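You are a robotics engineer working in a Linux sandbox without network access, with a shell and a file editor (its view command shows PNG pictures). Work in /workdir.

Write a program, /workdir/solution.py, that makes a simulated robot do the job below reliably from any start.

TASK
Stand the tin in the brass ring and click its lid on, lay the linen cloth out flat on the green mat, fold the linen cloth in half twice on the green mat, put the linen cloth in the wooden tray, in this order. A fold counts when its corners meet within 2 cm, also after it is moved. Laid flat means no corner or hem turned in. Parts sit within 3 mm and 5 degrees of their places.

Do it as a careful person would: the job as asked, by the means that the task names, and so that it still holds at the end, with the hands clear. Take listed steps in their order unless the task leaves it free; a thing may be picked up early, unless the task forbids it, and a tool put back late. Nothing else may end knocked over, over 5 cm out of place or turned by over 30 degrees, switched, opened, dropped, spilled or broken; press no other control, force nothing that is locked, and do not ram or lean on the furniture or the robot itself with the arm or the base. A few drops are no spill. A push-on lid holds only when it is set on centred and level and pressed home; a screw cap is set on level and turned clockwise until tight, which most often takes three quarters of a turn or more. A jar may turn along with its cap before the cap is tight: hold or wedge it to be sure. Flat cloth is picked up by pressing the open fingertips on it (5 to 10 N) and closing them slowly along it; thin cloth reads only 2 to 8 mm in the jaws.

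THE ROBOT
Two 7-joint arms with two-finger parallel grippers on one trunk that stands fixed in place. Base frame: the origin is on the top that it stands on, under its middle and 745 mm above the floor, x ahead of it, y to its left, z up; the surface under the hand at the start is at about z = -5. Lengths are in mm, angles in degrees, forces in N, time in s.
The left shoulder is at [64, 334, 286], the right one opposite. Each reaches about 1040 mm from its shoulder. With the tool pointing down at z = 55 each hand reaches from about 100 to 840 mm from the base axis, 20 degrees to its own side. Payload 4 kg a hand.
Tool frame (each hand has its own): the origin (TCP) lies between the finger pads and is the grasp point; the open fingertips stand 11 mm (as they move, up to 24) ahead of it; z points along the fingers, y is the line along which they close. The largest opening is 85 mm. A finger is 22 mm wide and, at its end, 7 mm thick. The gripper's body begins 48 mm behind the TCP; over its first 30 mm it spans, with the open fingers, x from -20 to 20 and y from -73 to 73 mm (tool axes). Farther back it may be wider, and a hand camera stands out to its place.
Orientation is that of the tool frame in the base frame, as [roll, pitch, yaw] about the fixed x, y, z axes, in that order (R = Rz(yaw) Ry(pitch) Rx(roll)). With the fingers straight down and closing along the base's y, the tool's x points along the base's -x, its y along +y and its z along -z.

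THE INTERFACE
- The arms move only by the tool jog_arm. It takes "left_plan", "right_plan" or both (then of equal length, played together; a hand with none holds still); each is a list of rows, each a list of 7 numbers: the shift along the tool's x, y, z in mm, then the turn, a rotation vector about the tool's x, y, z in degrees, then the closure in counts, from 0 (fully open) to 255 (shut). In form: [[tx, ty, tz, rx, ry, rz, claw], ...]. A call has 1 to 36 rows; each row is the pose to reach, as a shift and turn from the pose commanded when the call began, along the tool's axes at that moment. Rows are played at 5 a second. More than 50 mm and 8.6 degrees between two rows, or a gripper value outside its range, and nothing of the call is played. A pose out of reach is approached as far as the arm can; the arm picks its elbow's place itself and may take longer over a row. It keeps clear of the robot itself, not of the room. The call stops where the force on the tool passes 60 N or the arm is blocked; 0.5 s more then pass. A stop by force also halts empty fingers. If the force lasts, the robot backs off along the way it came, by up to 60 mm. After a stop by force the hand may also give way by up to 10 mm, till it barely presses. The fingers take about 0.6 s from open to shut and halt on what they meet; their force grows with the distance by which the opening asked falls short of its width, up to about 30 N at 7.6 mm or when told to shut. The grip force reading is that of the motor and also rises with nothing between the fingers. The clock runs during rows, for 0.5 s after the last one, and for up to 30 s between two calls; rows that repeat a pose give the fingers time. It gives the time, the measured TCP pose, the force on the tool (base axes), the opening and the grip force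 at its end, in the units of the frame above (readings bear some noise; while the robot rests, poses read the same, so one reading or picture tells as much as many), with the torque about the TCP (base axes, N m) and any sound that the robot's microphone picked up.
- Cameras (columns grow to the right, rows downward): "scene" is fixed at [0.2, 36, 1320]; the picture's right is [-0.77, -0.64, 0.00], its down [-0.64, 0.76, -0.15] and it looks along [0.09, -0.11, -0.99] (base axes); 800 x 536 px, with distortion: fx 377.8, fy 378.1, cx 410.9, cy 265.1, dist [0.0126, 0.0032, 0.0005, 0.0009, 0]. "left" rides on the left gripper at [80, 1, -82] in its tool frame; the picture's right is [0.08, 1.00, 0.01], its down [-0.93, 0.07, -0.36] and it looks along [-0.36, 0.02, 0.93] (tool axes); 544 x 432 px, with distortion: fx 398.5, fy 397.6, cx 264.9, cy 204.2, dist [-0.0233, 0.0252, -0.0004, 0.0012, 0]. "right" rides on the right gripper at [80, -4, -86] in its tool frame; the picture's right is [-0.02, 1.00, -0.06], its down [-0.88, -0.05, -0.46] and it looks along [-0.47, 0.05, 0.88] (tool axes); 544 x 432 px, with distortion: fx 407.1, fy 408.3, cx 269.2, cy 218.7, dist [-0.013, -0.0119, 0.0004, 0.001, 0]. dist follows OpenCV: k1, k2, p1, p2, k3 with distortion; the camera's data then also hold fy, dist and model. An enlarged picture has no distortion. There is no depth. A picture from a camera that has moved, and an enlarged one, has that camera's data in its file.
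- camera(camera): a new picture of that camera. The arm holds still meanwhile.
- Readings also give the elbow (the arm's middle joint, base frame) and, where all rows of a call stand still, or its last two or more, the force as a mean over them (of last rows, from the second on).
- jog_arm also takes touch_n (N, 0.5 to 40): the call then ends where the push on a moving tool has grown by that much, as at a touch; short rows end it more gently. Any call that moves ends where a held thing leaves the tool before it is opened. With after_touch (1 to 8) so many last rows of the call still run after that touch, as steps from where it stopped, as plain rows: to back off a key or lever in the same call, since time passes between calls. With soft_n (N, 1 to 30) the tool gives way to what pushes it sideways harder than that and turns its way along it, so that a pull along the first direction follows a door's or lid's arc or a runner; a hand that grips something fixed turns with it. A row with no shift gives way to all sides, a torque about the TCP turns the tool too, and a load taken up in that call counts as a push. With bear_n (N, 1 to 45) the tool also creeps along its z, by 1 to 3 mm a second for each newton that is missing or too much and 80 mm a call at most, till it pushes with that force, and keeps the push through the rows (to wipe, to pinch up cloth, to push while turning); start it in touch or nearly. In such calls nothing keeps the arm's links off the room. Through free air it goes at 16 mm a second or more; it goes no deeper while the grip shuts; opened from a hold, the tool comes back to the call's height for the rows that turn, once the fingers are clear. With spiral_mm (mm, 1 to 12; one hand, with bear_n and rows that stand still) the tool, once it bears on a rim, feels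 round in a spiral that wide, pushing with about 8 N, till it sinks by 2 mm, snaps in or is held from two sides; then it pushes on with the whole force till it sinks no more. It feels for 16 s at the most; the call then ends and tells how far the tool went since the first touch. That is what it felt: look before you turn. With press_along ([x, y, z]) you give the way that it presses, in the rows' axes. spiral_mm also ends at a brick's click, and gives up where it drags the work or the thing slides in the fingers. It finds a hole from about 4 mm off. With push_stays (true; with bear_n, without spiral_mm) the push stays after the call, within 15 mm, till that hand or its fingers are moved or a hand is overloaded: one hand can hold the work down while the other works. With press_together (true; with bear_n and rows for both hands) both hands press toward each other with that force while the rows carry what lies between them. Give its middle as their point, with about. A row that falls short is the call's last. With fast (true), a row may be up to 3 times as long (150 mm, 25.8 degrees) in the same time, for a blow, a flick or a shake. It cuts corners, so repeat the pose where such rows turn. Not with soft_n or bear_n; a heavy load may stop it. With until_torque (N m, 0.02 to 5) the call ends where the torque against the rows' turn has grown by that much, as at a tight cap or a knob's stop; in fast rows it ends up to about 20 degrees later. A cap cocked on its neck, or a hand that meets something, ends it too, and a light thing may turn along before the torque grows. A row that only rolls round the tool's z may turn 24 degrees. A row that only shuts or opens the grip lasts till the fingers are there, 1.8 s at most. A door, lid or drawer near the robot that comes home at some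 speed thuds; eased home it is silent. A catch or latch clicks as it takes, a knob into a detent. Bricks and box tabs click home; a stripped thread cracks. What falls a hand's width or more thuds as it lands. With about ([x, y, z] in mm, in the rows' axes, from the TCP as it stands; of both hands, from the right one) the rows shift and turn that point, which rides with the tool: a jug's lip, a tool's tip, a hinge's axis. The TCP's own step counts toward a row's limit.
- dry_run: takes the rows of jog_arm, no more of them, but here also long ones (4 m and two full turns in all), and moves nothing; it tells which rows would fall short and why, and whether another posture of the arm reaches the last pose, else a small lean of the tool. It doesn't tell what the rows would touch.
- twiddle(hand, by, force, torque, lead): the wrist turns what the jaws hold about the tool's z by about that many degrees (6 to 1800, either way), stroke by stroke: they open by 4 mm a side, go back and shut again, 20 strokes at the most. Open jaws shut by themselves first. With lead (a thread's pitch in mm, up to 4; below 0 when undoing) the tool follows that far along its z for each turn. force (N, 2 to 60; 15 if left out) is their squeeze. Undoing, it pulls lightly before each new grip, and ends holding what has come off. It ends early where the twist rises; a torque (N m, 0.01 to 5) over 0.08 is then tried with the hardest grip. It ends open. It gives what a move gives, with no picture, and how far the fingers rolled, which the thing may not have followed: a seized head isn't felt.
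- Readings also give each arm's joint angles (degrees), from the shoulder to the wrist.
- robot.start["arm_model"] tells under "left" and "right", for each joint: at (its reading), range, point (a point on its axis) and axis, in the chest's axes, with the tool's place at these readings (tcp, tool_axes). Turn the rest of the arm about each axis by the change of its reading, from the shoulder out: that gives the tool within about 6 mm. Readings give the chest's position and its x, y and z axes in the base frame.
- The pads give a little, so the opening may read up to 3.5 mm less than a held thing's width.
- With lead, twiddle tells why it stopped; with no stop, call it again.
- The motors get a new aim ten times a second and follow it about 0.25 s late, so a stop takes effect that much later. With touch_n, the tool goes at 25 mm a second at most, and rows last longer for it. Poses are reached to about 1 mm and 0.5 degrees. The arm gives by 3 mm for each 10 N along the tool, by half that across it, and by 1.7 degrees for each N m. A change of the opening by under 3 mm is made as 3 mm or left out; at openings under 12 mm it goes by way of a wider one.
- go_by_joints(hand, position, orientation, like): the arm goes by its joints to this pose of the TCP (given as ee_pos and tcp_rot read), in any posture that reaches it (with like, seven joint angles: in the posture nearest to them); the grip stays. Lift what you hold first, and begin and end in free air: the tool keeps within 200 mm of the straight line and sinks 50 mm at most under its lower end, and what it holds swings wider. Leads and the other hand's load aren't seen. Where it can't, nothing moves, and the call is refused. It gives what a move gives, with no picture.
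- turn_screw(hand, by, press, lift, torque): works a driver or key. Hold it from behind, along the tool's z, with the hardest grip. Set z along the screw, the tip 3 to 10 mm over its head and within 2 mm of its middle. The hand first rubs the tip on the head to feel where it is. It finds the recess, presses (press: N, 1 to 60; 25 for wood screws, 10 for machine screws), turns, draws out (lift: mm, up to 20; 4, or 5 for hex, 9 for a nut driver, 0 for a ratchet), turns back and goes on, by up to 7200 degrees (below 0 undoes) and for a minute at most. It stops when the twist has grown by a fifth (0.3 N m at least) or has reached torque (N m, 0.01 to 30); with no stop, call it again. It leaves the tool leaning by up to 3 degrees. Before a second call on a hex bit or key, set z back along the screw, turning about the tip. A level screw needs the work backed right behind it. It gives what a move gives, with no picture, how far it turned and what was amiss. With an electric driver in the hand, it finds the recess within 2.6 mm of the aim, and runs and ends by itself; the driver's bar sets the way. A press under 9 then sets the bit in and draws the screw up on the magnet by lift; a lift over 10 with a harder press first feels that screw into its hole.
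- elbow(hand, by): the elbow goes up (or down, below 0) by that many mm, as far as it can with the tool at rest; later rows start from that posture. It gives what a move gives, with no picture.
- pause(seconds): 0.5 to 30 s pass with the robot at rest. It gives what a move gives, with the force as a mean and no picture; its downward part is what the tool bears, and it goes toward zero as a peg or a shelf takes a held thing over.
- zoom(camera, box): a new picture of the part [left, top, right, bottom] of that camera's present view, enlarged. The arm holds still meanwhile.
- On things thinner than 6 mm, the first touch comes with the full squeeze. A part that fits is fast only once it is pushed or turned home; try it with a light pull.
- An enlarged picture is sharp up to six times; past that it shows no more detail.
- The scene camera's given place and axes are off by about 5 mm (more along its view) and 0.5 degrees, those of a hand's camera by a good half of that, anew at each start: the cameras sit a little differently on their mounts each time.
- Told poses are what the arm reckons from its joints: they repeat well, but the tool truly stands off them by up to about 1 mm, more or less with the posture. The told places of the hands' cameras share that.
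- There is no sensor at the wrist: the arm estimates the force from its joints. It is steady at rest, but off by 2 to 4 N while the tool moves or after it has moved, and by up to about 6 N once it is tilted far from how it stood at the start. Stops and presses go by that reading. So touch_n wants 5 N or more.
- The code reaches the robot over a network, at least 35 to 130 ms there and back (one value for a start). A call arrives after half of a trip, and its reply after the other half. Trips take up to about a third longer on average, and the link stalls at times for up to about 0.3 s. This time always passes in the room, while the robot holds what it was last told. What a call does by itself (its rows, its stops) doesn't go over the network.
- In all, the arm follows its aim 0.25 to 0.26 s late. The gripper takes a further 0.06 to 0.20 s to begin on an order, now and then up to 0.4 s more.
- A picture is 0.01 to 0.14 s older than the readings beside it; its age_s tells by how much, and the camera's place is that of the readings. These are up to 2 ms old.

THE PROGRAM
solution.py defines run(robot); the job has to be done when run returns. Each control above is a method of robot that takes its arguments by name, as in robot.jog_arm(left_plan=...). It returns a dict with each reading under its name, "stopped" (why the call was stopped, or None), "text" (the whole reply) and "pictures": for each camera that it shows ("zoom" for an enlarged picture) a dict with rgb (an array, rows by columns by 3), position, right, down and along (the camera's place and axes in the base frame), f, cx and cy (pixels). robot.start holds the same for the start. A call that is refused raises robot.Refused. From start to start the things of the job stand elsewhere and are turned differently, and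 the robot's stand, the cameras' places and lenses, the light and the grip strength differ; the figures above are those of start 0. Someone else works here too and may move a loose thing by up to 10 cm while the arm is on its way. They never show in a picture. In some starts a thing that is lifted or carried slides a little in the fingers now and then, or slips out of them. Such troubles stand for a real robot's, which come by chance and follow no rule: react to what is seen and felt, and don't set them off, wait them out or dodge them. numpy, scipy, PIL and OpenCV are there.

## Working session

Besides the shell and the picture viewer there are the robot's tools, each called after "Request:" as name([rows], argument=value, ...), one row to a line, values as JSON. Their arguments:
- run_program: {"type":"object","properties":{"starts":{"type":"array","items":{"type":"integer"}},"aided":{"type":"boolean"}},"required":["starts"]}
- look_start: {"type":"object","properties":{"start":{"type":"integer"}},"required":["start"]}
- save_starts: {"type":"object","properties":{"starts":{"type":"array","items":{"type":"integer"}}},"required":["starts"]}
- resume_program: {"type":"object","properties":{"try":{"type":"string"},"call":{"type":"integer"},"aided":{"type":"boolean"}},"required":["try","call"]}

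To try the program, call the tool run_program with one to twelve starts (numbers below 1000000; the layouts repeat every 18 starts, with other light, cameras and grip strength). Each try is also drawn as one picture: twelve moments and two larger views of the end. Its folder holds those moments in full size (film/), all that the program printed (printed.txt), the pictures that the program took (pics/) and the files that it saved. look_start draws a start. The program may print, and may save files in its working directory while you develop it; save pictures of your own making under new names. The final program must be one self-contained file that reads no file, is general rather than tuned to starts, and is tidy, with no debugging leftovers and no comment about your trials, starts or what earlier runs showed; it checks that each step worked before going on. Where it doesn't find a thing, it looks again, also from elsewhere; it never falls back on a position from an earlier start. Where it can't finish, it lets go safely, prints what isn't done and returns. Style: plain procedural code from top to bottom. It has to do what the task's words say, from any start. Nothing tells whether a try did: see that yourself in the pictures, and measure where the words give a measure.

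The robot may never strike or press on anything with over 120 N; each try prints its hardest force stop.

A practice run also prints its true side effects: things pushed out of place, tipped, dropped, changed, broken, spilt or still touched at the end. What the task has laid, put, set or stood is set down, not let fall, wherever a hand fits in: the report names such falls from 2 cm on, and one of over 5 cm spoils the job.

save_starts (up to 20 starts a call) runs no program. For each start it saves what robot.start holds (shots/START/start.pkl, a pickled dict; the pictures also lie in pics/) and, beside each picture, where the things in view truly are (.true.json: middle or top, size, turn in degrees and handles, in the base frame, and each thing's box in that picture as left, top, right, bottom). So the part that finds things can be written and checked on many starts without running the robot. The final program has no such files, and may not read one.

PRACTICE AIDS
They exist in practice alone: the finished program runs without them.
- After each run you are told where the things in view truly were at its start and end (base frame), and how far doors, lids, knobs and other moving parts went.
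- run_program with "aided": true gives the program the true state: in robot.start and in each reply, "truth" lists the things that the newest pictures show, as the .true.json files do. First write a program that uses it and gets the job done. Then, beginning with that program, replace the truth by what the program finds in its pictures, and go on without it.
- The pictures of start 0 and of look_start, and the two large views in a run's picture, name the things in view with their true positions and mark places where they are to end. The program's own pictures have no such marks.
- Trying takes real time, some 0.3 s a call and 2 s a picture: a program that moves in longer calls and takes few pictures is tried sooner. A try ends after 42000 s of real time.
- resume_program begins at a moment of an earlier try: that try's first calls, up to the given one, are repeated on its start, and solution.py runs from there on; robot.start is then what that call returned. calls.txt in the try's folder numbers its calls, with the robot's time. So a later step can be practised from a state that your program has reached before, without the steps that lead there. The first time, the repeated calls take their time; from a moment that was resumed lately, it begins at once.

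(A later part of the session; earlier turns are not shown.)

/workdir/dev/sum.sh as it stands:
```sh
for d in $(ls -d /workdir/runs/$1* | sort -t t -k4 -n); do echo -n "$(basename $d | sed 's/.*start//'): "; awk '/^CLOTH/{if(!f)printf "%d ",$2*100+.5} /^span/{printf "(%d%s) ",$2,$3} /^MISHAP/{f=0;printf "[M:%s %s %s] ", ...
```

```bash
cd /workdir && cat src/e_cloth.py
```

```text
# ---------------------------------------------------------------- handling the cloth

CLOTH_SIDE = 338
PINCH = 42  # the opening from which the fingertips gather a ridge of cloth
HELD = .5  # the jaws read more than this with cloth in them
SIDE = {'left': 1, 'right': -1}
HAND_BALLS = np.array([[0, 0, -60, 48], [0, 35, -60, 32], [0, -35, -60, 32], [85, 0, -90, 32],
                       [55, 0, -160, 50], [0, 0, -250, 50]], float)


def hand_balls(q):
    return q[:3] + HAND_BALLS[:, :3] @ tool_axes(q).T


def usable(hand, q):
    """Whether the arm reaches the pose with its hand clear of the trunk and of both arms' feet."""
    posts = np.array([[15, 0], FOOT['left'], FOOT['right']])
    gaps = np.linalg.norm(hand_balls(q)[:, None, :2] - posts, axis=-1) - HAND_BALLS[:, 3:]
    return gaps.min() > 58 and in_reach(hand, q)


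def arms_apart(left, right):
    arms = [np.linspace(FOOT[hand], wrist(q)[:2], 25) for hand, q in zip(HANDS, (left, right))]
    gaps = np.linalg.norm(hand_balls(left)[:, None] - hand_balls(right), axis=-1) - HAND_BALLS[:, 3:] - HAND_BALLS[:, 3]
    return np.linalg.norm(arms[0][:, None] - arms[1], axis=-1).min() > 135 and gaps.min() > 25


def pinch_poses(hand, xy, yaw, opening=PINCH):
    """The usable poses with both open fingertips on the mat, for this yaw and for the opposite one."""
    poses = []
    for angle in yaw + 180 * np.arange(-3, 4):
        if abs(angle - middle_yaw(hand, xy)) < 180:
            toward = way(angle) * np.sign(way(angle) @ (FOOT[hand] - xy)) * (1 if length(xy - FOOT[hand]) < 450 else -1)
            leaning = (tip_pose(xy, 0, angle, opening, toward * slant) for slant in range(0, 25, 3))
            poses.append(next((q for q in leaning if usable(hand, q) and in_reach(hand, changed(q, rise=40))), None))
    return [q for q in poses if q is not None]


def pair(middle, axis, span, height, turns=(0, 0), lean=0):
    """Both hands shut, span apart along the axis, the left one at its head and leaning out by `lean`."""
    return {hand: hold_pose(hand, middle + SIDE[hand] * way(axis) * span / 2, height, axis + turn,
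                            lean=-way(axis) * lean * (hand == 'left')) for hand, turn in zip(HANDS, turns)}


def set_down(goals):
    """Bring the fingertips down until they touch."""
    for hand in sorted(goals, reverse=True):
        jump(hand, raised(hand, goals[hand]))
    play(in_step([{hand: changed(q, rise=up) for hand, q in goals.items()} for up in (40, 20, 8)], 25, 7))
    for hand, q in goals.items():
        touch_down(hand, q)


def gathering(hand, press=2.4):
    """Rows that press the open fingertips on the cloth and shut them along it."""
    wide = 85 - S['claw'][hand] / 3
    return [changed(hand, rise=tip_ahead(w) - tip_ahead(wide) - press, opening=w)
            for w in (wide, *np.linspace(wide, 13, 5), 0, 0)]


def pinch(goals):
    set_down(goals)
    log_hand('down', *goals)
    rows = {hand: gathering(hand) for hand in goals}
    play(rows)
    log_hand('pinch', *goals)
    if min(map(opening, goals)) < HELD:
        play({hand: rows[hand][::-1] for hand in goals})
        raise Mishap('the fingers got no cloth')


def check_held(hands=HANDS):
    if min(map(opening, hands)) < HELD:
        raise Mishap('the cloth slipped out of a hand')


def let_go(axis, gap=18):
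    """Open both hands a little and draw them off the ends of the ridge that they held."""
    play({hand: [changed(hand, opening=gap)] * 2 for hand in HANDS})
    apart = {hand: raised(hand, changed(hand, pose(hand)[:2] + SIDE[hand] * way(axis) * 28), pose(hand)[2] - S['z0'] - 8)
             for hand in HANDS}
    play(in_step([apart, {hand: raised(hand, q) for hand, q in apart.items()}], 18, 7))


def lift_off(hands=HANDS):
    play(in_step([{hand: changed(hand, rise=up) for hand in hands} for up in (0, 3, 20)]
                 + [{hand: raised(hand, pose(hand)) for hand in hands}], 32, 7))


def drag_out(hand):
    """Hang the cloth from one hand and lay it down at full length at the place of work."""
    q = pose(hand)
    low, high = (150, 290) if hand == 'right' else (20, 220)
    yaw = np.clip(q[3], low, high)
    path = [(tip_place(q), max(q[2] - S['z0'], 50), q[3]), (spot(S['work'] - 40, -190), max(q[2], 150), yaw)]
    path += [(spot(S['work'] + along, out), height, yaw) for along, out, height in
             ((60, -160, 460), (290, -130, 460), (220, -135, 400), (-90, -160, 60), (-135, -160, 16))]
    carry([{hand: hold_pose(hand, *point)} for point in path], 38)
    play({hand: [changed(hand, opening=50)] * 2})
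    S['crumpled'] = []


def put_down():
    """After a mishap, lay down on the mat what is still held."""
    for _ in range(3):
        holding = [hand for hand in HANDS if S['claw'][hand] > 240 and opening(hand) > HELD]
        log_hand('put down')
        for hand in HANDS:
            if hand not in holding[-1:] and S['claw'][hand] > 200:
                play({hand: [changed(hand, rise=3, opening=40)] * 2})
        for hand in HANDS:
            if holding and hand != holding[-1]:
                park(hand)
        try:
            if holding:
                drag_out(holding[-1])
            return
        except Mishap:
            continue


def tray_room(xy):
    """How far a point lies outside the tray."""
    return -cv2.pointPolygonTest(np.float32(corners_of(*S['tray'])), tuple(map(float, xy)), True)


def fetch_cloth():
    """Find the cloth by its stripes, take it by the end that is nearest to the place of work and draw it there."""
    park('left')
    log_tag('heap')
    for place in (spot(S['end'], -380), spot(S['work'], -200), S['bay'][0], spot(S['end'] - 200, -380)):
        points = find_stripes(look_at(place, 500, -30), place)
        if points is not None and length(points.mean(0) - place) > 110:
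            points = find_stripes(look_at(points.mean(0), 500, -30), points.mean(0))
        if points is not None:
            break
    else:
        raise GiveUp('the cloth was not found')
    middle = points.mean(0)
    goal = spot(S['work'] - 80, -100) + S['dice'].normal(size=2) * 60 * S['fetches']
    S['fetches'] += 1
    for xy in points[np.argsort(np.linalg.norm(points - goal, axis=1))][20::10]:
        xy = xy + unit(middle - xy) * 14
        poses = pinch_poses('right', xy, heading(middle - xy))
        if poses and abs(tray_room(xy)) > 45:
            log('fetch', xy, middle); log_truth('linen cloth')
            pinch({'right': min(poses, key=lambda q: abs(q[3] - 220))})
            return drag_out('right')
    raise GiveUp('the cloth lies out of reach')


def grips_at(cloth, hand, tip, axis):
    """Pinches near a tip with both fingertips on the cloth, as (cost, pose); best is a ridge along the axis."""
    near = cloth['grid'][covered(cloth, circle(tip['at'], 70, 0)[:, :2]) & cloth['mask']]
    near = near[np.argsort(np.linalg.norm(near - tip['at'], axis=1))]
    prints = np.array([[x, y] for x in (-12, 12) for y in (-PINCH / 2 - 11, 0, PINCH / 2 + 11)])
    grips = []
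    for turn in (0, 30, -30, 60, -60, 90):
        yaw = axis + turn
        fits = cloth['mask'][cells(cloth, near[:, None] + prints @ way(np.array([yaw, yaw + 90])))].all(1)
        xy = near[fits.argmax()]
        if fits.any() and min(tray_room(xy + way(yaw + 90) * y) for y in (-34, 0, 34)) > 17:
            grips += [(abs(turn) / 250 + length(xy - tip['at']) / 150 + length(q[4:6]) / 100, q)
                      for q in pinch_poses(hand, xy, yaw)]
    return grips


def hem_likeness(cloth, a, b):
    """How far the outline between two tips runs straight, and along the stripes or across them (0 to 1)."""
    edge, count = cloth['edge'], len(cloth['edge'])
    run, first = min(((q['index'] - p['index']) % count, p['index']) for p, q in ((a, b), (b, a)))
    straight = np.clip((length(a['at'] - b['at']) / run - .8) / .15, 0, 1)
    return cloth['with the weave'][(first + np.arange(run)) % count].mean() * straight


def can_spread(goals, turn):
    """Whether the wrists can turn far enough for the whole way over the front edge and back."""
    return all(abs(q[3] + turn - middle_yaw(hand, spot(S['work'] + SIDE[hand] * 155, out))) < 160
               for hand, q in goals.items() for out in (70, -310))


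def choose_pair(cloth, tried):
    """Pinches at the two tips that most likely are the ends of one hem, on another side than those tried in vain.

    Returns the poses, whether it looks like a whole hem, and the side of the cloth as a heading.
    """
    def trust(tip):
        crumpled = any(length(xy - tip['at']) < 75 for xy in S['crumpled'])
        return 0 if crumpled else np.interp(tip['corner'], [0, .15, 1], [.1, .8, 1])

    pairs = []
    for a, b in permutations(cloth['tips'], 2):
        apart = length(a['at'] - b['at'])
        if apart > 190:
            hem, inward = hem_likeness(cloth, a, b), leads_inward(a['at'], b['at'], cloth['middle'])
            side = heading(a['at'] - b['at']) + (-90 if inward else 90)
            whole = hem > .5 and 295 < apart < 365 and cloth['mask'].sum() > 55000
            score = (1.2 * np.interp(hem, [.25, .55], [0, 1]) * np.interp(apart, [275, 300, 350, 375], [0, 1, 1, 0])
                     + np.interp(apart, [170, 320, 340, 460], [0, .3, .3, -1]) + .4 * hem + .8 * (trust(a) + trust(b))
                     + .2 * inward + whole * (.3 * inward + min(apart - 295, 28) / 30)
                     - 1.5 * sum(abs(wrap(side - other)) < 45 for other in tried) + S['dice'].normal() * .05)
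            pairs.append((score, whole, side, a, b))
    best = (-99, None, False, 0)
    for score, whole, side, a, b in sorted(pairs, key=lambda entry: -entry[0]):
        axis = heading(a['at'] - b['at'])
        turn = wrap(heading(S['u']) - axis)
        if score - .4 < best[0] or abs(turn) > 135:
            continue
        for (left_cost, left), (right_cost, right) in product(grips_at(cloth, 'left', a, axis), grips_at(cloth, 'right', b, axis)):
            goals = {'left': left, 'right': right}
            twist = abs(left[3] + turn - 135) + abs(right[3] + turn - 190)
            total = score - left_cost - right_cost - abs(turn) / 500 - twist / 3000
            if total > best[0] and can_spread(goals, turn) and arms_apart(left, right):
                best = total, goals, whole and max(abs(wrap(q[3] - axis, 180)) for q in (left, right)) < 5, side
                log_pair = (round(score, 2), round(total, 2), uv(a['at']), uv(b['at']), a['corner'], b['corner'], turn, wrap(left[3] - axis, 180), wrap(right[3] - axis, 180))
    if best[1]: log('pair', *log_pair)  # dev
    return best[1:]


def leads_inward(left, right, body):
    """Whether the cloth's body is in front of the hands once they stand side by side along the mat."""
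    return cross(left - right, body - right) < 0


def shake_out(cloth):
    """Take the cloth by one tip and lay it down anew."""
    options = [(tip['corner'] + length(tip['at'] - cloth['middle']) / 200 - cost + S['dice'].normal() * .1, hand, q)
               for tip in cloth['tips'] for hand in HANDS
               for cost, q in grips_at(cloth, hand, tip, heading(tip['at'] - cloth['middle']))]
    if not options:
        return fetch_cloth()
    _, hand, q = max(options, key=lambda option: option[0])
    log('shake', hand, q)
    if hand == 'left':
        park('right')
    pinch({hand: q})
    drag_out(hand)


def held_span():
    return length(tip_place(pose('left')) - tip_place(pose('right')))


def hang(goals):
    """Lift the cloth by two pinches and draw it gently taut between them. Returns their span and the hands' turns."""
    def pull():
        return (np.array(S['reply']['right_ft_force']) - S['reply']['left_ft_force'])[:2] @ S['u']

    pinch(goals)
    left, right = tip_place(goals['left']), tip_place(goals['right'])
    middle, span, square = (left + right) / 2, length(left - right) - 8, heading(S['u'])
    axis = square - wrap(square - heading(left - right))
    turns = [goals[hand][3] - axis for hand in HANDS]
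    air = spot(S['work'], -140)
    carry([pair(middle, axis, span, 40, turns)]
          + [pair(middle + (air - middle) * t, axis + (square - axis) * t, span, 130 + 210 * min(1, 1.5 * t), turns)
             for t in np.linspace(0, 1, 7)], 40)
    pulls = [pull()]
    while span < 400 and pulls[-1] < np.median(pulls[-6:-1] or pulls) + 4:
        check_held()
        span += 8
        if play(in_step([pair(air, square, span, 340, turns)], 20, 7)):
            raise Mishap('the cloth was pulled out of a hand')
        pulls.append(pull())
    check_held()
    log('pulls', np.array(pulls))
    return held_span() - 10, turns


def stroking(hand, reach):
    """Rows that open the shut jaws on the cloth: one fingertip holds it down while the other strokes it by `reach`."""
    q = pose(hand)
    return [changed(q, q[:2] + unit(reach) * w / 2, opening=w, rise=tip_ahead(w) - tip_ahead(0) - 1.5)
            for w in (0, *np.linspace(13, length(reach), 7))]


def smooth_ridges():
    """Stroke out the two pinched ridges toward the rear."""
    for hand in HANDS:
        touch_down(hand, changed(hand, rise=-8))
    play({hand: stroking(hand, (PINCH + 3) * (SIDE[hand] * S['u'] / 10 - S['v'])) for hand in HANDS})
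    lift_off()


def lay_inward(span, turns, by_hem):
    """Let the cloth hang beyond the table's edge and draw it in over it, which wipes its trailing part flat."""
    square = heading(S['u'])
    along = max(S['work'], (corners_of(*S['tray']) @ S['u']).max() + span / 2 + 35)

    def at(out, height):
        return pair(spot(along, out), square, span, height, turns)

    last = next((out for out in range(-302, -150, 10) if all(usable(*entry) for entry in at(out, 8).items())), -150)
    rest, height = at(last, 8), 55 if by_hem or span > 330 else 110
    for hand, q in rest.items():
        for level in pinch_poses(hand, tip_place(q) - S['v'] * PINCH / 2, q[3]):
            if by_hem and abs(level[3] - q[3]) < 1:
                rest[hand] = tip_pose(tip_place(q), 8, q[3], 0, level[4:6])
    carry([at(70, 330), at(70, height + 15), at(-100, height), at(last + 10, height), at(last - 2, 25), rest], 30)
    check_held()
    S['crumpled'] = [] if by_hem else [tip_place(q) for q in rest.values()]
    smooth_ridges() if by_hem else let_go(square, 36)


def lay_outward(span, turns, beyond):
    """Lay the cloth down toward the front and let go so far beyond the mat's edge, where the ridges fall out."""
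    carry([pair(spot(S['work'], out), heading(S['u']), span, height, turns)
           for out, height in ((-305, 325), (-303, 300), (-235, 250), (beyond - 62, 45), (beyond, 14))], 26)
    S['crumpled'] = []
    let_go(heading(S['u']), 36)


def spread(cloth, goals, by_hem):
    """Hang the cloth from two points and lay it down. A held hem has to lead, or it would end folded back."""
    inward = leads_inward(tip_place(goals['left']), tip_place(goals['right']), cloth['middle'])
    span, turns = hang(goals)
    by_hem = by_hem and 275 < span < 330
    log('span', span, ('I' if inward else 'O') if by_hem else 'g')
    if by_hem and not inward:
        lay_outward(span, turns, np.interp(cloth['mask'].sum(), [60000, 72000], [8, 32]))  # doubled, it would slide off
    else:
        lay_inward(span, turns, by_hem)


def slide(*paths):
    """Set shut fingertips on the cloth and move each along its path of (xy, depth of press). False if out of reach."""
    def ways(hand, path):
        for yaw in heading(S['u']) + 90 * np.arange(-2, 3):
            for slant in sorted(range(-24, 25, 3), key=abs):
                poses = [tip_pose(xy, -press, yaw, 0, unit(path[0][0] - FOOT[hand]) * slant)
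                         for xy, press in [(path[0][0], 0), *path]]
                if all(usable(hand, changed(q, rise=up)) for q in poses for up in (0, 40)):
                    yield poses
                    break

    plans = [dict(zip(hands, both)) for hands in permutations(HANDS) for both in product(*map(ways, hands, paths))]
    plans = [plan for plan in plans if len(plan) == 1 or all(map(arms_apart, plan['left'], plan['right']))]
    if not plans:
        log('NOTE unreachable')
        return False
    plan = min(plans, key=lambda plan: sum(length(q[4:6]) + abs(q[3] - middle_yaw(hand, q)) / 30 - SIDE[hand] * q[1] / 50
                                           for hand in plan for q in plan[hand]))
    set_down({hand: path[0] for hand, path in plan.items()})
    level = {hand: pose(hand)[2] - path[0][2] for hand, path in plan.items()}
    stopped = play(in_step([{hand: changed(path[k + 1], rise=level[hand]) for hand, path in plan.items()}
                            for k in (0, *range(len(paths[0])))], 7, 7))
    log_hand('slid', *plan)
    lift_off(plan)
    return not stopped


def drawing(xy, shift, press=1.5):
    return [(xy, press), (xy + shift, press)]


def pull_back(cloth):
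    """Slide a spread cloth that reaches over the front edge back by its rear corners. False if they are not in order."""
    inner = cloth['grid'][grown(cloth['mask'], -17)]
    if S['crumpled'] or cloth['mask'].sum() < 55000:
        return False
    rear = (inner @ S['v']).min() - S['front']
    left, right = [inner[np.argmax(inner @ (SIDE[hand] * S['u'] - S['v']))] for hand in HANDS]
    shift = spot(S['work'], min(-336, rear - 10)) - (left + right) / 2
    if length(left - right) < 190 or rear + shift @ S['v'] < -365:
        return False
    log('pull back', uv(left), uv(right), shift @ S['v'])
    return any(slide(drawing(left, shift + (aside + 2) * S['u']), drawing(right, shift + (aside - 2) * S['u']))
               for aside in (0, -10, -20))


def pull_in(cloth):
    """Draw what hangs over the front edge up onto the mat."""
    inner = cloth['grid'][grown(cloth['mask'], -7)]
    band = inner[inner @ S['v'] > (inner @ S['v']).max() - 40]
    left, right = (band[band @ S['u'] * side > (band @ S['u'] * side).max() - 25].mean(0) for side in (1, -1))
    log('pull in', uv(left), uv(right))
    slide(*(drawing(xy, -110 * S['v']) for xy in ((left, right) if length(left - right) > 190 else [band.mean(0)])))


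def skew_of(corners):
    return length(corners[0] - corners[2]) - length(corners[1] - corners[3])


def stroke_out(corners, end, other):
    """Hold a hem down and stroke lightly along it and off its end. That pulls it taut and turns its corner out."""
    along = unit(corners[other] - corners[end])
    corner = corners[end] + 17 * way(heading(along) + 90) * np.sign(cross(along, corners.mean(0) - corners[end]))
    beyond = min(17, tray_room(corner) - 17)
    log('smooth', uv(corners[end]), uv(corners[other]))
    return slide(drawing(corner + along * 95, -along * (95 + beyond), .3), drawing(corner + along * 280, 0, 6))


def square_up(corners, skew):
    """Draw the ends of the shorter diagonal apart."""
    a, b = corners[[1, 3]] if skew > 0 else corners[[0, 2]]
    pull = unit(a - b) * (abs(skew) / 4 + 5)
    log('square', skew)
    return slide(drawing(a - unit(pull) * 45, pull, 5), drawing(b + unit(pull) * 45, -pull, 5))


def smooth(cloth, done):
    """Work on the worst fault of a nearly flat cloth that is not in the list of those done. False if none is left."""
    corners, wavy, blunt = four_sides(cloth)
    tips = tips_of(cloth, corners)
    if cloth['mask'].sum() < 99000 or wavy > 20 or blunt.max() > 25:
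        return False
    strokes = []
    for end, step in product(range(4), (1, 3)):
        other = (end + step) % 4
        along, slack = unit(corners[other] - corners[end]), CLOTH_SIDE - length(tips[other] - tips[end])
        name = [round((heading(d) - heading(S['u'])) / 45) % 8 for d in (along, corners[end] - cloth['middle'])]
        if name not in done and (blunt[end] > 5 or slack > 9):
            strokes.append((2 * blunt[end] + slack + (tips[end] - corners[end]) @ along, name, end, other))
    for _, name, end, other in sorted(strokes, reverse=True):
        done.append(name)
        if stroke_out(corners, end, other):
            return True
    if abs(skew_of(tips)) < 6 or blunt.max() > 9 or done.count('square') > 2:
        return False
    done.append('square')
    return square_up(corners, skew_of(tips))


def unevenness(cloth):
    """How far the cloth is from a full square on the open mat. Below 1, no corner or hem is turned in."""
    corners, wavy, blunt = four_sides(cloth)
    tips = tips_of(cloth, corners)
    slack = CLOTH_SIDE - side_lengths(tips).min()
    return max(wavy / 9, blunt.max() / 6.5, slack / 13, abs(skew_of(tips)) / 9, cloth['hidden'].sum() / 15)


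def lay_flat():
    """Spread the cloth again and again, from other sides when that gains nothing, and smooth it until it lies flat.

    Each time that it comes out nearly flat, a little more of what is left is put down to its own size and waves.
    """
    widest, tried, smoothed, nearly_flat = 0, [], [], 0
    for _ in range(120):
        try:
            cloth = look_at_cloth(spot(S['work'], -200), 570)
            if cloth is None:
                fetch_cloth()
                continue
            area = cloth['mask'].sum()
            in_front = cloth['edge'] @ S['v'] > S['front'] - 12
            overhanging = (cloth['hidden'] & in_front).sum()
            if (cloth['hidden'] & ~in_front).mean() > .15 and area < 55000:
                fetch_cloth()
                continue
            if overhanging >= 15 and pull_back(cloth):
                continue
            if overhanging > 110:
                pull_in(cloth)
                continue
            if smooth(cloth, smoothed):
                continue
            if unevenness(cloth) < min(1 + nearly_flat / 12, 1.6):
                corners = four_sides(cloth)[0]
                S['side'] = side_lengths(corners).mean()
                return corners
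            if area > widest + 4000:
                widest, tried = area, []
            nearly_flat, smoothed = nearly_flat + (area > 104000), []
            goals, by_hem, side = choose_pair(cloth, tried)
            if goals and len(tried) < (12 if widest > 104000 else 4):
                tried.append(side)
                spread(cloth, goals, by_hem)
            else:
                widest, tried = 0, []
                shake_out(cloth)
        except Mishap as mishap:
            log('MISHAP', mishap)
            put_down()
    raise GiveUp('the cloth would not lie flat')
```

Request:
run_program(starts=[144,145,146,147,148,150,151,153,155,158,160,161], aided=true)

```text
start 144: the program ran to its end; ended at 1551 s after 633 calls; force stops 0; side effects: none; picture: runs/063_start144/film.png
truly, at the start (base frame, mm): wooden tray middle [666.0, -291.0, 7.0], turned 144.0 degrees; wax tin middle [653.0, -318.0, 16.0], turned 144.0 degrees; tin lid middle [591.0, -261.0, 7.0], turned 144.0 degrees; linen cloth middle [444.0, -433.0, 14.0], its own corners [[457.0, -403.0, -5.0], [446.0, -303.0, 8.0], [365.0, -498.0, -5.0], [478.0, -510.0, -5.0]], 28% lying open; green mat top [102.0, -75.0, -5.0], turned 139.0 degrees; wooden tray top [635.0, -269.0, 1.0], turned 144.0 degrees; letter i block middle [655.0, -537.0, 6.0], turned 164.0 degrees
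truly, at the end (base frame, mm): wooden tray middle [667.0, -291.0, 7.0], turned 144.0 degrees; wax tin middle [741.0, -370.0, 16.0], turned 144.0 degrees; tin lid middle [741.0, -370.0, 27.0], turned 144.0 degrees; linen cloth middle [648.0, -266.0, 6.0], its own corners [[650.0, -166.0, 6.0], [635.0, -153.0, 9.0], [622.0, -152.0, 6.0], [620.0, -162.0, 3.0]], 26% lying open; green mat top [102.0, -75.0, -5.0], turned 139.0 degrees; wooden tray top [636.0, -269.0, 1.0], turned 144.0 degrees; star block middle [728.0, -530.0, 6.0], turned 172.0 degrees; wooden reglet middle [666.0, -614.0, 6.0], turned 139.0 degrees; letter b block middle [808.0, -588.0, 6.0], turned 155.0 degrees; metal furniture bar middle [660.0, -663.0, 6.0], turned 141.0 degrees

start 145: the program ran to its end; ended at 96 s after 46 calls; force stops 0; side effects: none; picture: runs/063_start145/film.png
truly, at the start (base frame, mm): wooden tray middle [588.0, -295.0, 5.0], turned 134.0 degrees; wax tin middle [569.0, -322.0, 15.0], turned 134.0 degrees; tin lid middle [515.0, -250.0, 5.0], turned 134.0 degrees; linen cloth middle [436.0, -510.0, 15.0], its own corners [[452.0, -484.0, -7.0], [451.0, -386.0, -3.0], [346.0, -565.0, -7.0], [467.0, -601.0, 3.0]], 27% lying open; green mat top [59.0, -36.0, -7.0], turned 134.0 degrees; wooden tray top [559.0, -265.0, -1.0], turned 134.0 degrees; letter i block middle [555.0, -537.0, 4.0], turned 110.0 degrees; spring quoin middle [434.0, -676.0, 10.0], turned 157.0 degrees; metal furniture bar middle [499.0, -657.0, 3.0], turned 127.0 degrees; wooden reglet middle [590.0, -638.0, 3.0], turned 151.0 degrees; star block middle [653.0, -540.0, 3.0], turned 112.0 degrees
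truly, at the end (base frame, mm): wooden tray middle [588.0, -295.0, 5.0], turned 134.0 degrees; wax tin middle [569.0, -322.0, 15.0], turned 134.0 degrees; tin lid middle [515.0, -250.0, 5.0], turned 134.0 degrees; linen cloth middle [436.0, -510.0, 15.0], its own corners [[452.0, -484.0, -7.0], [451.0, -386.0, -3.0], [346.0, -565.0, -7.0], [467.0, -601.0, 3.0]], 27% lying open; green mat top [59.0, -36.0, -7.0], turned 134.0 degrees; wooden tray top [559.0, -265.0, -1.0], turned 134.0 degrees; metal furniture bar middle [499.0, -657.0, 3.0], turned 127.0 degrees; spring quoin middle [434.0, -676.0, 10.0], turned 157.0 degrees; wooden reglet middle [590.0, -638.0, 3.0], turned 151.0 degrees; letter i block middle [555.0, -537.0, 4.0], turned 110.0 degrees; star block middle [653.0, -540.0, 3.0], turned 112.0 degrees; letter b block middle [705.0, -620.0, 4.0], turned 158.0 degrees; type chase middle [703.0, -791.0, 5.0], turned 146.0 degrees
Stopped: the lid was not found. Not done: standing the tin in the ring; clicking the lid on; laying the cloth flat, folding it twice and putting it in the tray.

start 146: the program ran to its end; ended at 712 s after 281 calls; force stops 0; side effects: none; picture: runs/063_start146/film.png
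truly, at the start (base frame, mm): wooden tray middle [629.0, -328.0, 6.0], turned 125.0 degrees; wax tin middle [607.0, -351.0, 16.0], turned 125.0 degrees; tin lid middle [564.0, -272.0, 6.0], turned 125.0 degrees; linen cloth middle [491.0, -532.0, 14.0], its own corners [[518.0, -520.0, -6.0], [517.0, -413.0, 9.0], [377.0, -573.0, -6.0], [513.0, -598.0, -6.0]], 25% lying open; green mat top [139.0, -99.0, -7.0], turned 132.0 degrees; wooden tray top [606.0, -294.0, 0.0], turned 125.0 degrees; letter i block middle [626.0, -632.0, 4.0], turned 113.0 degrees; metal furniture bar middle [547.0, -702.0, 4.0], turned 148.0 degrees; star block middle [717.0, -612.0, 5.0], turned 105.0 degrees; wooden reglet middle [659.0, -722.0, 3.0], turned 111.0 degrees; spring quoin middle [534.0, -799.0, 11.0], turned 86.0 degrees; letter b block middle [749.0, -675.0, 5.0], turned 112.0 degrees
truly, at the end (base frame, mm): wooden tray middle [630.0, -328.0, 6.0], turned 125.0 degrees; wax tin middle [679.0, -433.0, 16.0], turned 125.0 degrees; tin lid middle [679.0, -433.0, 28.0], turned 125.0 degrees; linen cloth middle [622.0, -284.0, 2.0], its own corners [[646.0, -176.0, 1.0], [642.0, -175.0, 1.0], [638.0, -174.0, 0.0], [645.0, -177.0, 3.0]], 26% lying open; green mat top [139.0, -99.0, -7.0], turned 132.0 degrees; wooden tray top [606.0, -294.0, 0.0], turned 125.0 degrees; letter i block middle [626.0, -632.0, 4.0], turned 113.0 degrees; star block middle [717.0, -612.0, 5.0], turned 105.0 degrees; metal furniture bar middle [547.0, -702.0, 4.0], turned 148.0 degrees

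start 147: the program ran to its end; ended at 2357 s after 952 calls; force stops 0; side effects: linen is still touched; picture: runs/063_start147/film.png
truly, at the start (base frame, mm): wooden tray middle [683.0, -161.0, 8.0], turned 149.0 degrees; wax tin middle [672.0, -189.0, 17.0], turned 149.0 degrees; tin lid middle [604.0, -136.0, 8.0], turned 149.0 degrees; linen cloth middle [493.0, -361.0, 17.0], its own corners [[508.0, -340.0, -4.0], [500.0, -236.0, 10.0], [395.0, -400.0, -4.0], [558.0, -458.0, -4.0]], 27% lying open; green mat top [123.0, -26.0, -4.0], turned 145.0 degrees; wooden tray top [650.0, -141.0, 2.0], turned 149.0 degrees; letter i block middle [726.0, -385.0, 7.0], turned 137.0 degrees; wooden reglet middle [724.0, -490.0, 5.0], turned 164.0 degrees
truly, at the end (base frame, mm): wooden tray middle [683.0, -161.0, 8.0], turned 149.0 degrees; wax tin middle [764.0, -234.0, 17.0], turned 150.0 degrees; tin lid middle [764.0, -234.0, 29.0], turned 147.0 degrees; linen cloth middle [410.0, 80.0, 0.0], its own corners [[448.0, -150.0, -4.0], [223.0, 58.0, -4.0], [343.0, 281.0, -1.0], [620.0, 95.0, -1.0]], 86% lying open; green mat top [123.0, -26.0, -4.0], turned 145.0 degrees; wooden tray top [650.0, -141.0, 2.0], turned 149.0 degrees

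start 148: the program ran to its end; ended at 221 s after 104 calls; force stops 0; side effects: none; picture: runs/063_start148/film.png
truly, at the start (base frame, mm): wooden tray middle [644.0, -445.0, 6.0], turned 128.0 degrees; wax tin middle [623.0, -469.0, 16.0], turned 128.0 degrees; tin lid middle [576.0, -392.0, 6.0], turned 128.0 degrees; linen cloth middle [450.0, -635.0, 16.0], its own corners [[475.0, -615.0, -6.0], [486.0, -520.0, 1.0], [343.0, -680.0, -6.0], [489.0, -713.0, -6.0]], 25% lying open; green mat top [128.0, -130.0, -6.0], turned 129.0 degrees; wooden tray top [619.0, -413.0, 0.0], turned 128.0 degrees; letter i block middle [558.0, -634.0, 5.0], turned 102.0 degrees; metal furniture bar middle [517.0, -777.0, 4.0], turned 118.0 degrees; star block middle [663.0, -690.0, 4.0], turned 137.0 degrees; spring quoin middle [460.0, -862.0, 10.0], turned 130.0 degrees; wooden reglet middle [627.0, -798.0, 4.0], turned 130.0 degrees; letter b block middle [721.0, -819.0, 5.0], turned 104.0 degrees
truly, at the end (base frame, mm): wooden tray middle [644.0, -445.0, 6.0], turned 128.0 degrees; wax tin middle [677.0, -522.0, 26.0], turned 131.0 degrees; tin lid middle [576.0, -392.0, 6.0], turned 128.0 degrees; linen cloth middle [450.0, -635.0, 16.0], its own corners [[475.0, -615.0, -6.0], [486.0, -520.0, 1.0], [343.0, -680.0, -6.0], [489.0, -713.0, -6.0]], 25% lying open; green mat top [128.0, -130.0, -6.0], turned 129.0 degrees; wooden tray top [619.0, -413.0, 0.0], turned 128.0 degrees; letter i block middle [558.0, -634.0, 5.0], turned 102.0 degrees; star block middle [663.0, -690.0, 4.0], turned 137.0 degrees; wooden reglet middle [627.0, -798.0, 4.0], turned 130.0 degrees; metal furniture bar middle [517.0, -777.0, 4.0], turned 118.0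 degrees; spring quoin middle [460.0, -862.0, 10.0], turned 130.0 degrees
Stopped: the tin would not go into the ring. Not done: standing the tin in the ring; clicking the lid on; laying the cloth flat, folding it twice and putting it in the tray.

start 150: the program ran to its end; ended at 866 s after 361 calls; force stops 0; side effects: none; picture: runs/063_start150/film.png
truly, at the start (base frame, mm): wooden tray middle [743.0, -280.0, 4.0], turned 138.0 degrees; wax tin middle [726.0, -306.0, 13.0], turned 138.0 degrees; tin lid middle [669.0, -240.0, 4.0], turned 138.0 degrees; linen cloth middle [573.0, -529.0, 10.0], its own corners [[606.0, -513.0, -8.0], [633.0, -403.0, 8.0], [483.0, -568.0, -8.0], [584.0, -673.0, -8.0]], 30% lying open; wooden tray top [714.0, -254.0, -2.0], turned 138.0 degrees; letter i block middle [749.0, -516.0, 4.0], turned 172.0 degrees; wooden reglet middle [749.0, -591.0, 2.0], turned 148.0 degrees; spring quoin middle [683.0, -696.0, 9.0], turned 113.0 degrees
truly, at the end (base frame, mm): wooden tray middle [743.0, -280.0, 4.0], turned 138.0 degrees; wax tin middle [810.0, -369.0, 13.0], turned 138.0 degrees; tin lid middle [810.0, -369.0, 26.0], turned 136.0 degrees; linen cloth middle [712.0, -246.0, 2.0], its own corners [[723.0, -137.0, 0.0], [717.0, -134.0, -1.0], [714.0, -138.0, -1.0], [721.0, -137.0, 5.0]], 26% lying open; green mat top [176.0, -103.0, -8.0], turned 142.0 degrees; wooden tray top [714.0, -254.0, -2.0], turned 138.0 degrees; star block middle [806.0, -513.0, 4.0], turned -166.0 degrees; wooden reglet middle [749.0, -591.0, 2.0], turned 148.0 degrees; letter b block middle [906.0, -573.0, 3.0], turned 110.0 degrees

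start 151: the program ran to its end; ended at 1021 s after 426 calls; force stops 0; side effects: none; picture: runs/063_start151/film.png
truly, at the start (base frame, mm): wooden tray middle [578.0, -338.0, 10.0], turned 135.0 degrees; wax tin middle [560.0, -363.0, 19.0], turned 135.0 degrees; tin lid middle [508.0, -296.0, 10.0], turned 135.0 degrees; linen cloth middle [355.0, -462.0, 21.0], its own corners [[385.0, -456.0, -1.0], [392.0, -357.0, -1.0], [260.0, -506.0, -1.0], [355.0, -572.0, -1.0]], 27% lying open; green mat top [57.0, -70.0, -2.0], turned 132.0 degrees; wooden tray top [551.0, -311.0, 4.0], turned 135.0 degrees; letter i block middle [577.0, -566.0, 9.0], turned 169.0 degrees; metal furniture bar middle [500.0, -695.0, 8.0], turned 121.0 degrees; wooden reglet middle [560.0, -661.0, 8.0], turned 144.0 degrees; star block middle [604.0, -628.0, 9.0], turned 132.0 degrees; spring quoin middle [438.0, -757.0, 16.0], turned 88.0 degrees; letter b block middle [673.0, -621.0, 10.0], turned 157.0 degrees
truly, at the end (base frame, mm): wooden tray middle [578.0, -338.0, 10.0], turned 135.0 degrees; wax tin middle [640.0, -428.0, 19.0], turned 135.0 degrees; tin lid middle [640.0, -428.0, 31.0], turned 135.0 degrees; linen cloth middle [565.0, -304.0, 8.0], its own corners [[557.0, -196.0, 8.0], [559.0, -192.0, 10.0], [560.0, -192.0, 13.0], [555.0, -199.0, 17.0]], 26% lying open; green mat top [57.0, -70.0, -2.0], turned 132.0 degrees; wooden tray top [551.0, -311.0, 4.0], turned 135.0 degrees; letter i block middle [577.0, -566.0, 9.0], turned 169.0 degrees; star block middle [604.0, -628.0, 9.0], turned 132.0 degrees; letter b block middle [673.0, -621.0, 10.0], turned 157.0 degrees; wooden reglet middle [560.0, -661.0, 8.0], turned 144.0 degrees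; metal furniture bar middle [500.0, -695.0, 8.0], turned 121.0 degrees

start 153: the program ran to its end; ended at 697 s after 293 calls; force stops 0; side effects: none; picture: runs/063_start153/film.png
truly, at the start (base frame, mm): wooden tray middle [583.0, -450.0, 11.0], turned 124.0 degrees; wax tin middle [561.0, -471.0, 20.0], turned 124.0 degrees; tin lid middle [521.0, -395.0, 11.0], turned 124.0 degrees; linen cloth middle [360.0, -578.0, 18.0], its own corners [[377.0, -555.0, -1.0], [400.0, -478.0, -1.0], [245.0, -593.0, -1.0], [384.0, -677.0, -1.0]], 26% lying open; green mat top [123.0, -92.0, -1.0], turned 121.0 degrees; wooden tray top [561.0, -418.0, 5.0], turned 124.0 degrees; letter i block middle [476.0, -680.0, 10.0], turned 83.0 degrees; star block middle [550.0, -692.0, 10.0], turned 92.0 degrees; wooden reglet middle [507.0, -781.0, 10.0], turned 116.0 degrees; metal furniture bar middle [422.0, -813.0, 10.0], turned 107.0 degrees
truly, at the end (base frame, mm): wooden tray middle [584.0, -450.0, 11.0], turned 124.0 degrees; wax tin middle [628.0, -550.0, 20.0], turned 124.0 degrees; tin lid middle [628.0, -550.0, 32.0], turned 124.0 degrees; linen cloth middle [569.0, -414.0, 8.0], its own corners [[580.0, -306.0, 7.0], [584.0, -305.0, 8.0], [590.0, -301.0, 9.0], [586.0, -307.0, 11.0]], 26% lying open; green mat top [123.0, -92.0, -1.0], turned 121.0 degrees; wooden tray top [562.0, -418.0, 5.0], turned 124.0 degrees; letter i block middle [476.0, -680.0, 10.0], turned 83.0 degrees; star block middle [550.0, -692.0, 10.0], turned 92.0 degrees; wooden reglet middle [507.0, -781.0, 10.0], turned 116.0 degrees; letter b block middle [625.0, -787.0, 10.0], turned 94.0 degrees

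start 155: the program ran to its end; ended at 1258 s after 519 calls; force stops 0; side effects: none; picture: runs/063_start155/film.png
truly, at the start (base frame, mm): wooden tray middle [605.0, -405.0, 3.0], turned 131.0 degrees; wax tin middle [586.0, -428.0, 12.0], turned 131.0 degrees; tin lid middle [538.0, -358.0, 3.0], turned 131.0 degrees; linen cloth middle [375.0, -548.0, 8.0], its own corners [[408.0, -547.0, -9.0], [447.0, -437.0, 0.0], [305.0, -570.0, -3.0], [378.0, -665.0, -9.0]], 31% lying open; green mat top [97.0, -93.0, -9.0], turned 128.0 degrees; wooden tray top [580.0, -376.0, -3.0], turned 131.0 degrees; letter i block middle [541.0, -580.0, 2.0], turned 148.0 degrees; wooden reglet middle [525.0, -688.0, 0.0], turned 121.0 degrees; star block middle [639.0, -689.0, 3.0], turned 164.0 degrees; metal furniture bar middle [530.0, -787.0, 1.0], turned 120.0 degrees; spring quoin middle [431.0, -842.0, 7.0], turned 146.0 degrees; letter b block middle [650.0, -768.0, 3.0], turned 152.0 degrees
truly, at the end (base frame, mm): wooden tray middle [606.0, -405.0, 3.0], turned 131.0 degrees; wax tin middle [661.0, -499.0, 12.0], turned 130.0 degrees; tin lid middle [661.0, -499.0, 23.0], turned 125.0 degrees; linen cloth middle [594.0, -370.0, -1.0], its own corners [[599.0, -259.0, -2.0], [599.0, -261.0, -3.0], [598.0, -265.0, 1.0], [600.0, -255.0, 0.0]], 26% lying open; green mat top [97.0, -93.0, -9.0], turned 128.0 degrees; wooden tray top [580.0, -376.0, -3.0], turned 131.0 degrees; letter i block middle [541.0, -580.0, 2.0], turned 148.0 degrees; wooden reglet middle [525.0, -688.0, 0.0], turned 121.0 degrees; star block middle [639.0, -689.0, 3.0], turned 164.0 degrees; letter b block middle [650.0, -768.0, 3.0], turned 152.0 degrees

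start 158: the program ran to its end; ended at 812 s after 332 calls; force stops 0; side effects: none; picture: runs/063_start158/film.png
truly, at the start (base frame, mm): wooden tray middle [628.0, -475.0, 7.0], turned 128.0 degrees; wax tin middle [608.0, -502.0, 17.0], turned 128.0 degrees; tin lid middle [560.0, -424.0, 7.0], turned 128.0 degrees; linen cloth middle [424.0, -641.0, 14.0], its own corners [[449.0, -617.0, -5.0], [435.0, -523.0, 13.0], [332.0, -717.0, -5.0], [484.0, -691.0, -5.0]], 27% lying open; green mat top [120.0, -165.0, -6.0], turned 129.0 degrees; wooden tray top [603.0, -443.0, 1.0], turned 128.0 degrees; letter i block middle [537.0, -673.0, 5.0], turned 84.0 degrees
truly, at the end (base frame, mm): wooden tray middle [628.0, -475.0, 7.0], turned 128.0 degrees; wax tin middle [684.0, -579.0, 17.0], turned 129.0 degrees; tin lid middle [684.0, -579.0, 30.0], turned 128.0 degrees; linen cloth middle [626.0, -433.0, 3.0], its own corners [[629.0, -326.0, 1.0], [633.0, -323.0, 2.0], [632.0, -318.0, 3.0], [631.0, -323.0, 8.0]], 26% lying open; green mat top [120.0, -165.0, -6.0], turned 129.0 degrees; wooden tray top [603.0, -443.0, 1.0], turned 128.0 degrees; letter i block middle [537.0, -673.0, 5.0], turned 84.0 degrees; star block middle [679.0, -723.0, 7.0], turned 141.0 degrees; wooden reglet middle [556.0, -779.0, 4.0], turned 129.0 degrees

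start 160: the program ran to its end; ended at 809 s after 316 calls; force stops 0; side effects: none; picture: runs/063_start160/film.png
truly, at the start (base frame, mm): wooden tray middle [658.0, -556.0, 3.0], turned 125.0 degrees; wax tin middle [636.0, -577.0, 12.0], turned 125.0 degrees; tin lid middle [596.0, -501.0, 3.0], turned 125.0 degrees; linen cloth middle [443.0, -681.0, 11.0], its own corners [[457.0, -765.0, -7.0], [475.0, -554.0, -9.0], [439.0, -618.0, -9.0], [464.0, -734.0, -9.0]], 25% lying open; wooden tray top [636.0, -524.0, -3.0], turned 125.0 degrees; letter i block middle [528.0, -685.0, 2.0], turned 136.0 degrees
truly, at the end (base frame, mm): wooden tray middle [660.0, -551.0, 3.0], turned 124.0 degrees; wax tin middle [706.0, -652.0, 12.0], turned 141.0 degrees; tin lid middle [706.0, -652.0, 24.0], turned 123.0 degrees; linen cloth middle [647.0, -512.0, -1.0], its own corners [[665.0, -409.0, 2.0], [661.0, -404.0, -3.0], [661.0, -398.0, -2.0], [665.0, -403.0, -1.0]], 27% lying open; wooden tray top [638.0, -519.0, -3.0], turned 124.0 degrees; letter i block middle [528.0, -685.0, 2.0], turned 136.0 degrees; star block middle [592.0, -784.0, 3.0], turned 109.0 degrees; letter b block middle [661.0, -816.0, 2.0], turned 145.0 degrees; wooden reglet middle [553.0, -828.0, 0.0], turned 112.0 degrees; metal furniture bar middle [493.0, -851.0, 1.0], turned 120.0 degrees; spring quoin middle [408.0, -848.0, 8.0], turned 72.0 degrees

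start 161: the program ran to its end; ended at 923 s after 386 calls; force stops 0; side effects: none; picture: runs/063_start161/film.png
truly, at the start (base frame, mm): wooden tray middle [558.0, -339.0, 8.0], turned 97.0 degrees; wax tin middle [530.0, -347.0, 16.0], turned 97.0 degrees; tin lid middle [529.0, -266.0, 8.0], turned 97.0 degrees; linen cloth middle [250.0, -366.0, 13.0], its own corners [[288.0, -373.0, -3.0], [365.0, -292.0, 9.0], [125.0, -330.0, -3.0], [171.0, -448.0, -3.0]], 29% lying open; wooden tray top [553.0, -303.0, 2.0], turned 97.0 degrees; letter i block middle [409.0, -547.0, 8.0], turned 110.0 degrees; metal furniture bar middle [311.0, -607.0, 6.0], turned 95.0 degrees; star block middle [501.0, -634.0, 8.0], turned 142.0 degrees; wooden reglet middle [385.0, -665.0, 6.0], turned 86.0 degrees; letter b block middle [437.0, -705.0, 7.0], turned 108.0 degrees; spring quoin middle [230.0, -630.0, 12.0], turned 75.0 degrees
truly, at the end (base frame, mm): wooden tray middle [559.0, -339.0, 8.0], turned 97.0 degrees; wax tin middle [553.0, -443.0, 16.0], turned 97.0 degrees; tin lid middle [553.0, -443.0, 27.0], turned 97.0 degrees; linen cloth middle [562.0, -302.0, 5.0], its own corners [[643.0, -217.0, 3.0], [637.0, -215.0, 3.0], [542.0, -387.0, 6.0], [648.0, -219.0, 17.0]], 26% lying open; green mat top [240.0, 153.0, -4.0], turned 102.0 degrees; wooden tray top [554.0, -303.0, 2.0], turned 97.0 degrees; letter i block middle [409.0, -547.0, 8.0], turned 110.0 degrees; star block middle [501.0, -634.0, 8.0], turned 142.0 degrees; metal furniture bar middle [311.0, -607.0, 6.0], turned 95.0 degrees; wooden reglet middle [385.0, -665.0, 6.0], turned 86.0 degrees
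```

```bash
cd /workdir/dev && sh sum.sh 063; python3 tab.py 063
```

```text
144: tin lid  28 F 30 (263g) 58 (303O) 77 PB 92 s92 s93 s94 s93 s61 (300O) 79 PB 96 s96 FOLD1 {[-7 7] w7 b8 G13} {shift -10 -16.5 7.5} FOLD2 {[3 2 3 7] w7 b11 G19} [M:folded cloth's meet] 25 [M:fingers got cloth] 25 (177g) 42 (277g) 86 s91 s91 s92 s93 s94 s{unreachable} s94 s95 (310I) 97 s98 s98 q98 FOLD1 {[-3 -0] w4 b3 G12} {shift -0.5 -8 -6} FOLD2 {[9 5 -1 4] w7 b8 G27} {[-0 8] w2 b2 G28} {[0 6] w2 b1 G28} TRAY {[3 -2 -3 9] w7 b6 G31} t=1551 rt=2458
145: <<GiveUp: the lid was not found>> t=95 rt=97
146: tin lid  25 F 31 (263g) 80 (307O) 77 PB 98 s{unreachable} s97 s98 s98 FOLD1 {[-5 -3] w3 b3 G8} {shift 1 -2 1.5} FOLD2 {[-3 1 1 0] w2 b5 G9} SLIP {[1 1] w2 b3 G12} TRAY {[-1 -2 -4 -3] w2 b5 G8} t=712 rt=1198
147: tin lid  27 F 28 (238g) 34 (234g) 70 (278I) 75 (308O) 76 PB 97 s96 s97 s99 s99 s98 s98 FOLD1 {[-2 -2] w3 b3 G8} [M:end of edge] 50 PI 49 (291I) 98 s99 FOLD1 {[-2 -0] w3 b4 G7} {shift -10 -17.5 7.5} FOLD2 {[7 7 -12 7] w4 b4 G24} [M:folded cloth's meet] 26 (150g) 54 (220g) 70 (273g) 72 (268g) 65 (232g) 60 (270g) 84 (298I) 82 (296I) 88 s89 s92 s95 s95 s97 s{unreachable} s97 (298I) 97 s97 s97 (304I) 98 s97 s97 s{unreachable} s97 s97 s98 (301O) 80 PB 98 s98 s{unreachable} s98 s98 (303O) << RuntimeError('dev time limit')>> <<RuntimeError: dev time limit>> t=2356 rt=4004
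148: tin SLIP tin moved tin moved tin moved tin moved tin moved tin moved tin moved << tin would not go into the ring>> t=220 rt=192
150: tin lid  30 F 31 F 40 [M:cloth slipped hand] 33 (295g) 79 (311O) 74 PB 96 s96 s95 s{unreachable} s96 s97 q98 FOLD1 {[-2 -1] w3 b2 G10} {shift 0.5 0 -2.5} FOLD2 {[1 1 -1 5] w3 b3 G12} {[1 2] w3 b4 G16} TRAY {[-2 2 0 -3] w2 b3 G9} t=866 rt=1411
151: tin lid  27 F 36 (237g) 48 (298O) 80 PB 93 s95 s94 s{unreachable} s95 s95 s74 (306O) 79 PB 97 s96 s97 q98 q97 FOLD1 {[-7 -2] w3 b2 G15} {shift -0.5 -4 -3} FOLD2 {[-0 2 1 2] w2 b4 G13} {[2 2] w3 b3 G13} {[2 1] w4 b2 G12} TRAY {[-2 1 -3 -3] w3 b3 G11} t=1020 rt=1505
153: tin lid  26 F 36 (311g) 33 (274g) 70 (295g) 80 (305O) 81 PB 99 FOLD1 {[-3 -3] w3 b3 G6} {shift -4 -3 -1} FOLD2 {[-3 4 3 4] w2 b3 G15} {[3 2] w2 b3 G14} {[3 3] w2 b3 G14} TRAY {[3 1 -3 -5] w2 b3 G11} t=696 rt=1276
155: tin lid  31 F 28 (300g) 53 (314O) 76 PB 91 s91 s{unreachable} s90 s{unreachable} s91 s{unreachable} q94 q94 (308I) 98 FOLD1 {[-4 2] w10 b10 G17} [M:folded cloth's meet] 49 PI 49 (292g) 55 (236g) 87 s90 PI 69 (311O) 80 PB 97 s98 q100 FOLD1 {[-4 0] w3 b3 G17} {shift -2 -3 -2.5} FOLD2 {[-2 5 -0 2] w3 b5 G14} {[1 -0] w2 b4 G14} TRAY {[0 -4 -5 -4] w3 b4 G10} t=1258 rt=2019
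158: tin lid  27 F 30 (252g) 64 (293I) 81 (299I) 79 (303O) 80 PB 98 s100 s98 s98 s98 FOLD1 {[-0 -1] w3 b3 G8} {shift -3 -0.5 0} FOLD2 {[2 3 -1 0] w3 b5 G10} {[1 5] w2 b3 G11} TRAY {[4 4 -10 -2] w3 b5 G9} t=811 rt=1359
160: tin lid spiral  25 F 32 (313g) 48 (278g) 68 (268g) 80 (275I) 82 (299I) 97 s97 s97 FOLD1 {[-1 -0] w3 b1 G15} {shift 3 0.5 -0.5} FOLD2 {[-3 1 2 5] w2 b3 G10} {[2 2] w3 b3 G13} OOR OOR TRAY {[-1 -2 2 3] w1 b4 G12} t=809 rt=1461
161: tin lid  29 F 32 [M:fingers got cloth] 31 (296g) 43 (261g) 60 (224g) 75 (268g) 74 (270g) 81 (310O) 79 PB 100 PB 100 s100 s100 FOLD1 {[2 -1] w2 b3 G8} {shift -0.5 -1.5 -2.5} FOLD2 {[2 2 -1 -2] w2 b4 G211} {[-2 5] w4 b3 G210} {[-3 5] w3 b3 G208} TRAY {[4 -0 -11 -2] w4 b5 G199} t=923 rt=1681
144 gOO z2,4,2,1    k 10 |r  -9, -2 f -11,  0 | -7, -4   6, -3  -5, 11 G19
144 ggI z2,0,3,3    k  1 |r -11,  5 f  -4, -5 | -8,  6   8,  9   9, 24 G27 | -9,  5   8, 11   8, 30 G31
146  gO z1,5,1,1    k -7 |r  -5, -5 f  -3,  5 | -3, -4   3,  2   0,  2 G 9 | -2, -3   3,  4   1,  4 G 8
147 gIO z1,0,0,0    k  0 |r  -1, -4 f  -5,  7
147 IOI z1,0,0,0    k  0 |r  -2, -5 f  -5,  5 | -1, -3  15,-18  10, -9 G23
150  gO z3,-1,7,-1  k -6 |r  -5,  0 f  -1,  5 | -4,  1   6,  7   2,  5 G11 | -5,  0   1,  7   0,  5 G 9
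151 gOO z0,3,0,11   k -4 |r  -7, -2 f -10, -1 | -6, -1   4,  2  -8,  3 G13 | -4,  2   1,  1  -8,  3 G11
153 ggO z0,2,0,4    k -4 |r  -3, -1 f  -6,  1 | -3,  0   9,  1   0,  4 G15 | -4, -1   8,  0   1,  3 G12
155 gOI z1,0,1,0    k -2 |r -16, -8 f  -2, -5
155 ggO z0,2,0,0    k 10 |r  -5, -1 f -17,  1 | -5, -1   4, -2  -9,  3 G14 | -1,  2   4, -2  -4,  4 G10
158 IIO z0,0,1,3    k -2 |r  -4,  0 f  -6, -5 | -5, -1   5, -5  -2, -4 G10 | -5,  0   3, -4  -1, -1 G 9
160 gII z1,0,10,0   k -4 |r  -5,  4 f  -2,  1 | -5,  5   0,  4  -5,  8 G10 | -4,  5   0,  7  -3, 12 G13
161 ggO z1,1,1,1    k  4 |r  -3, -1 f  -5, -5 | -5, -4   5, -2 -136,154 G210 | -6, -3   4,  3 -135,144 G198
```

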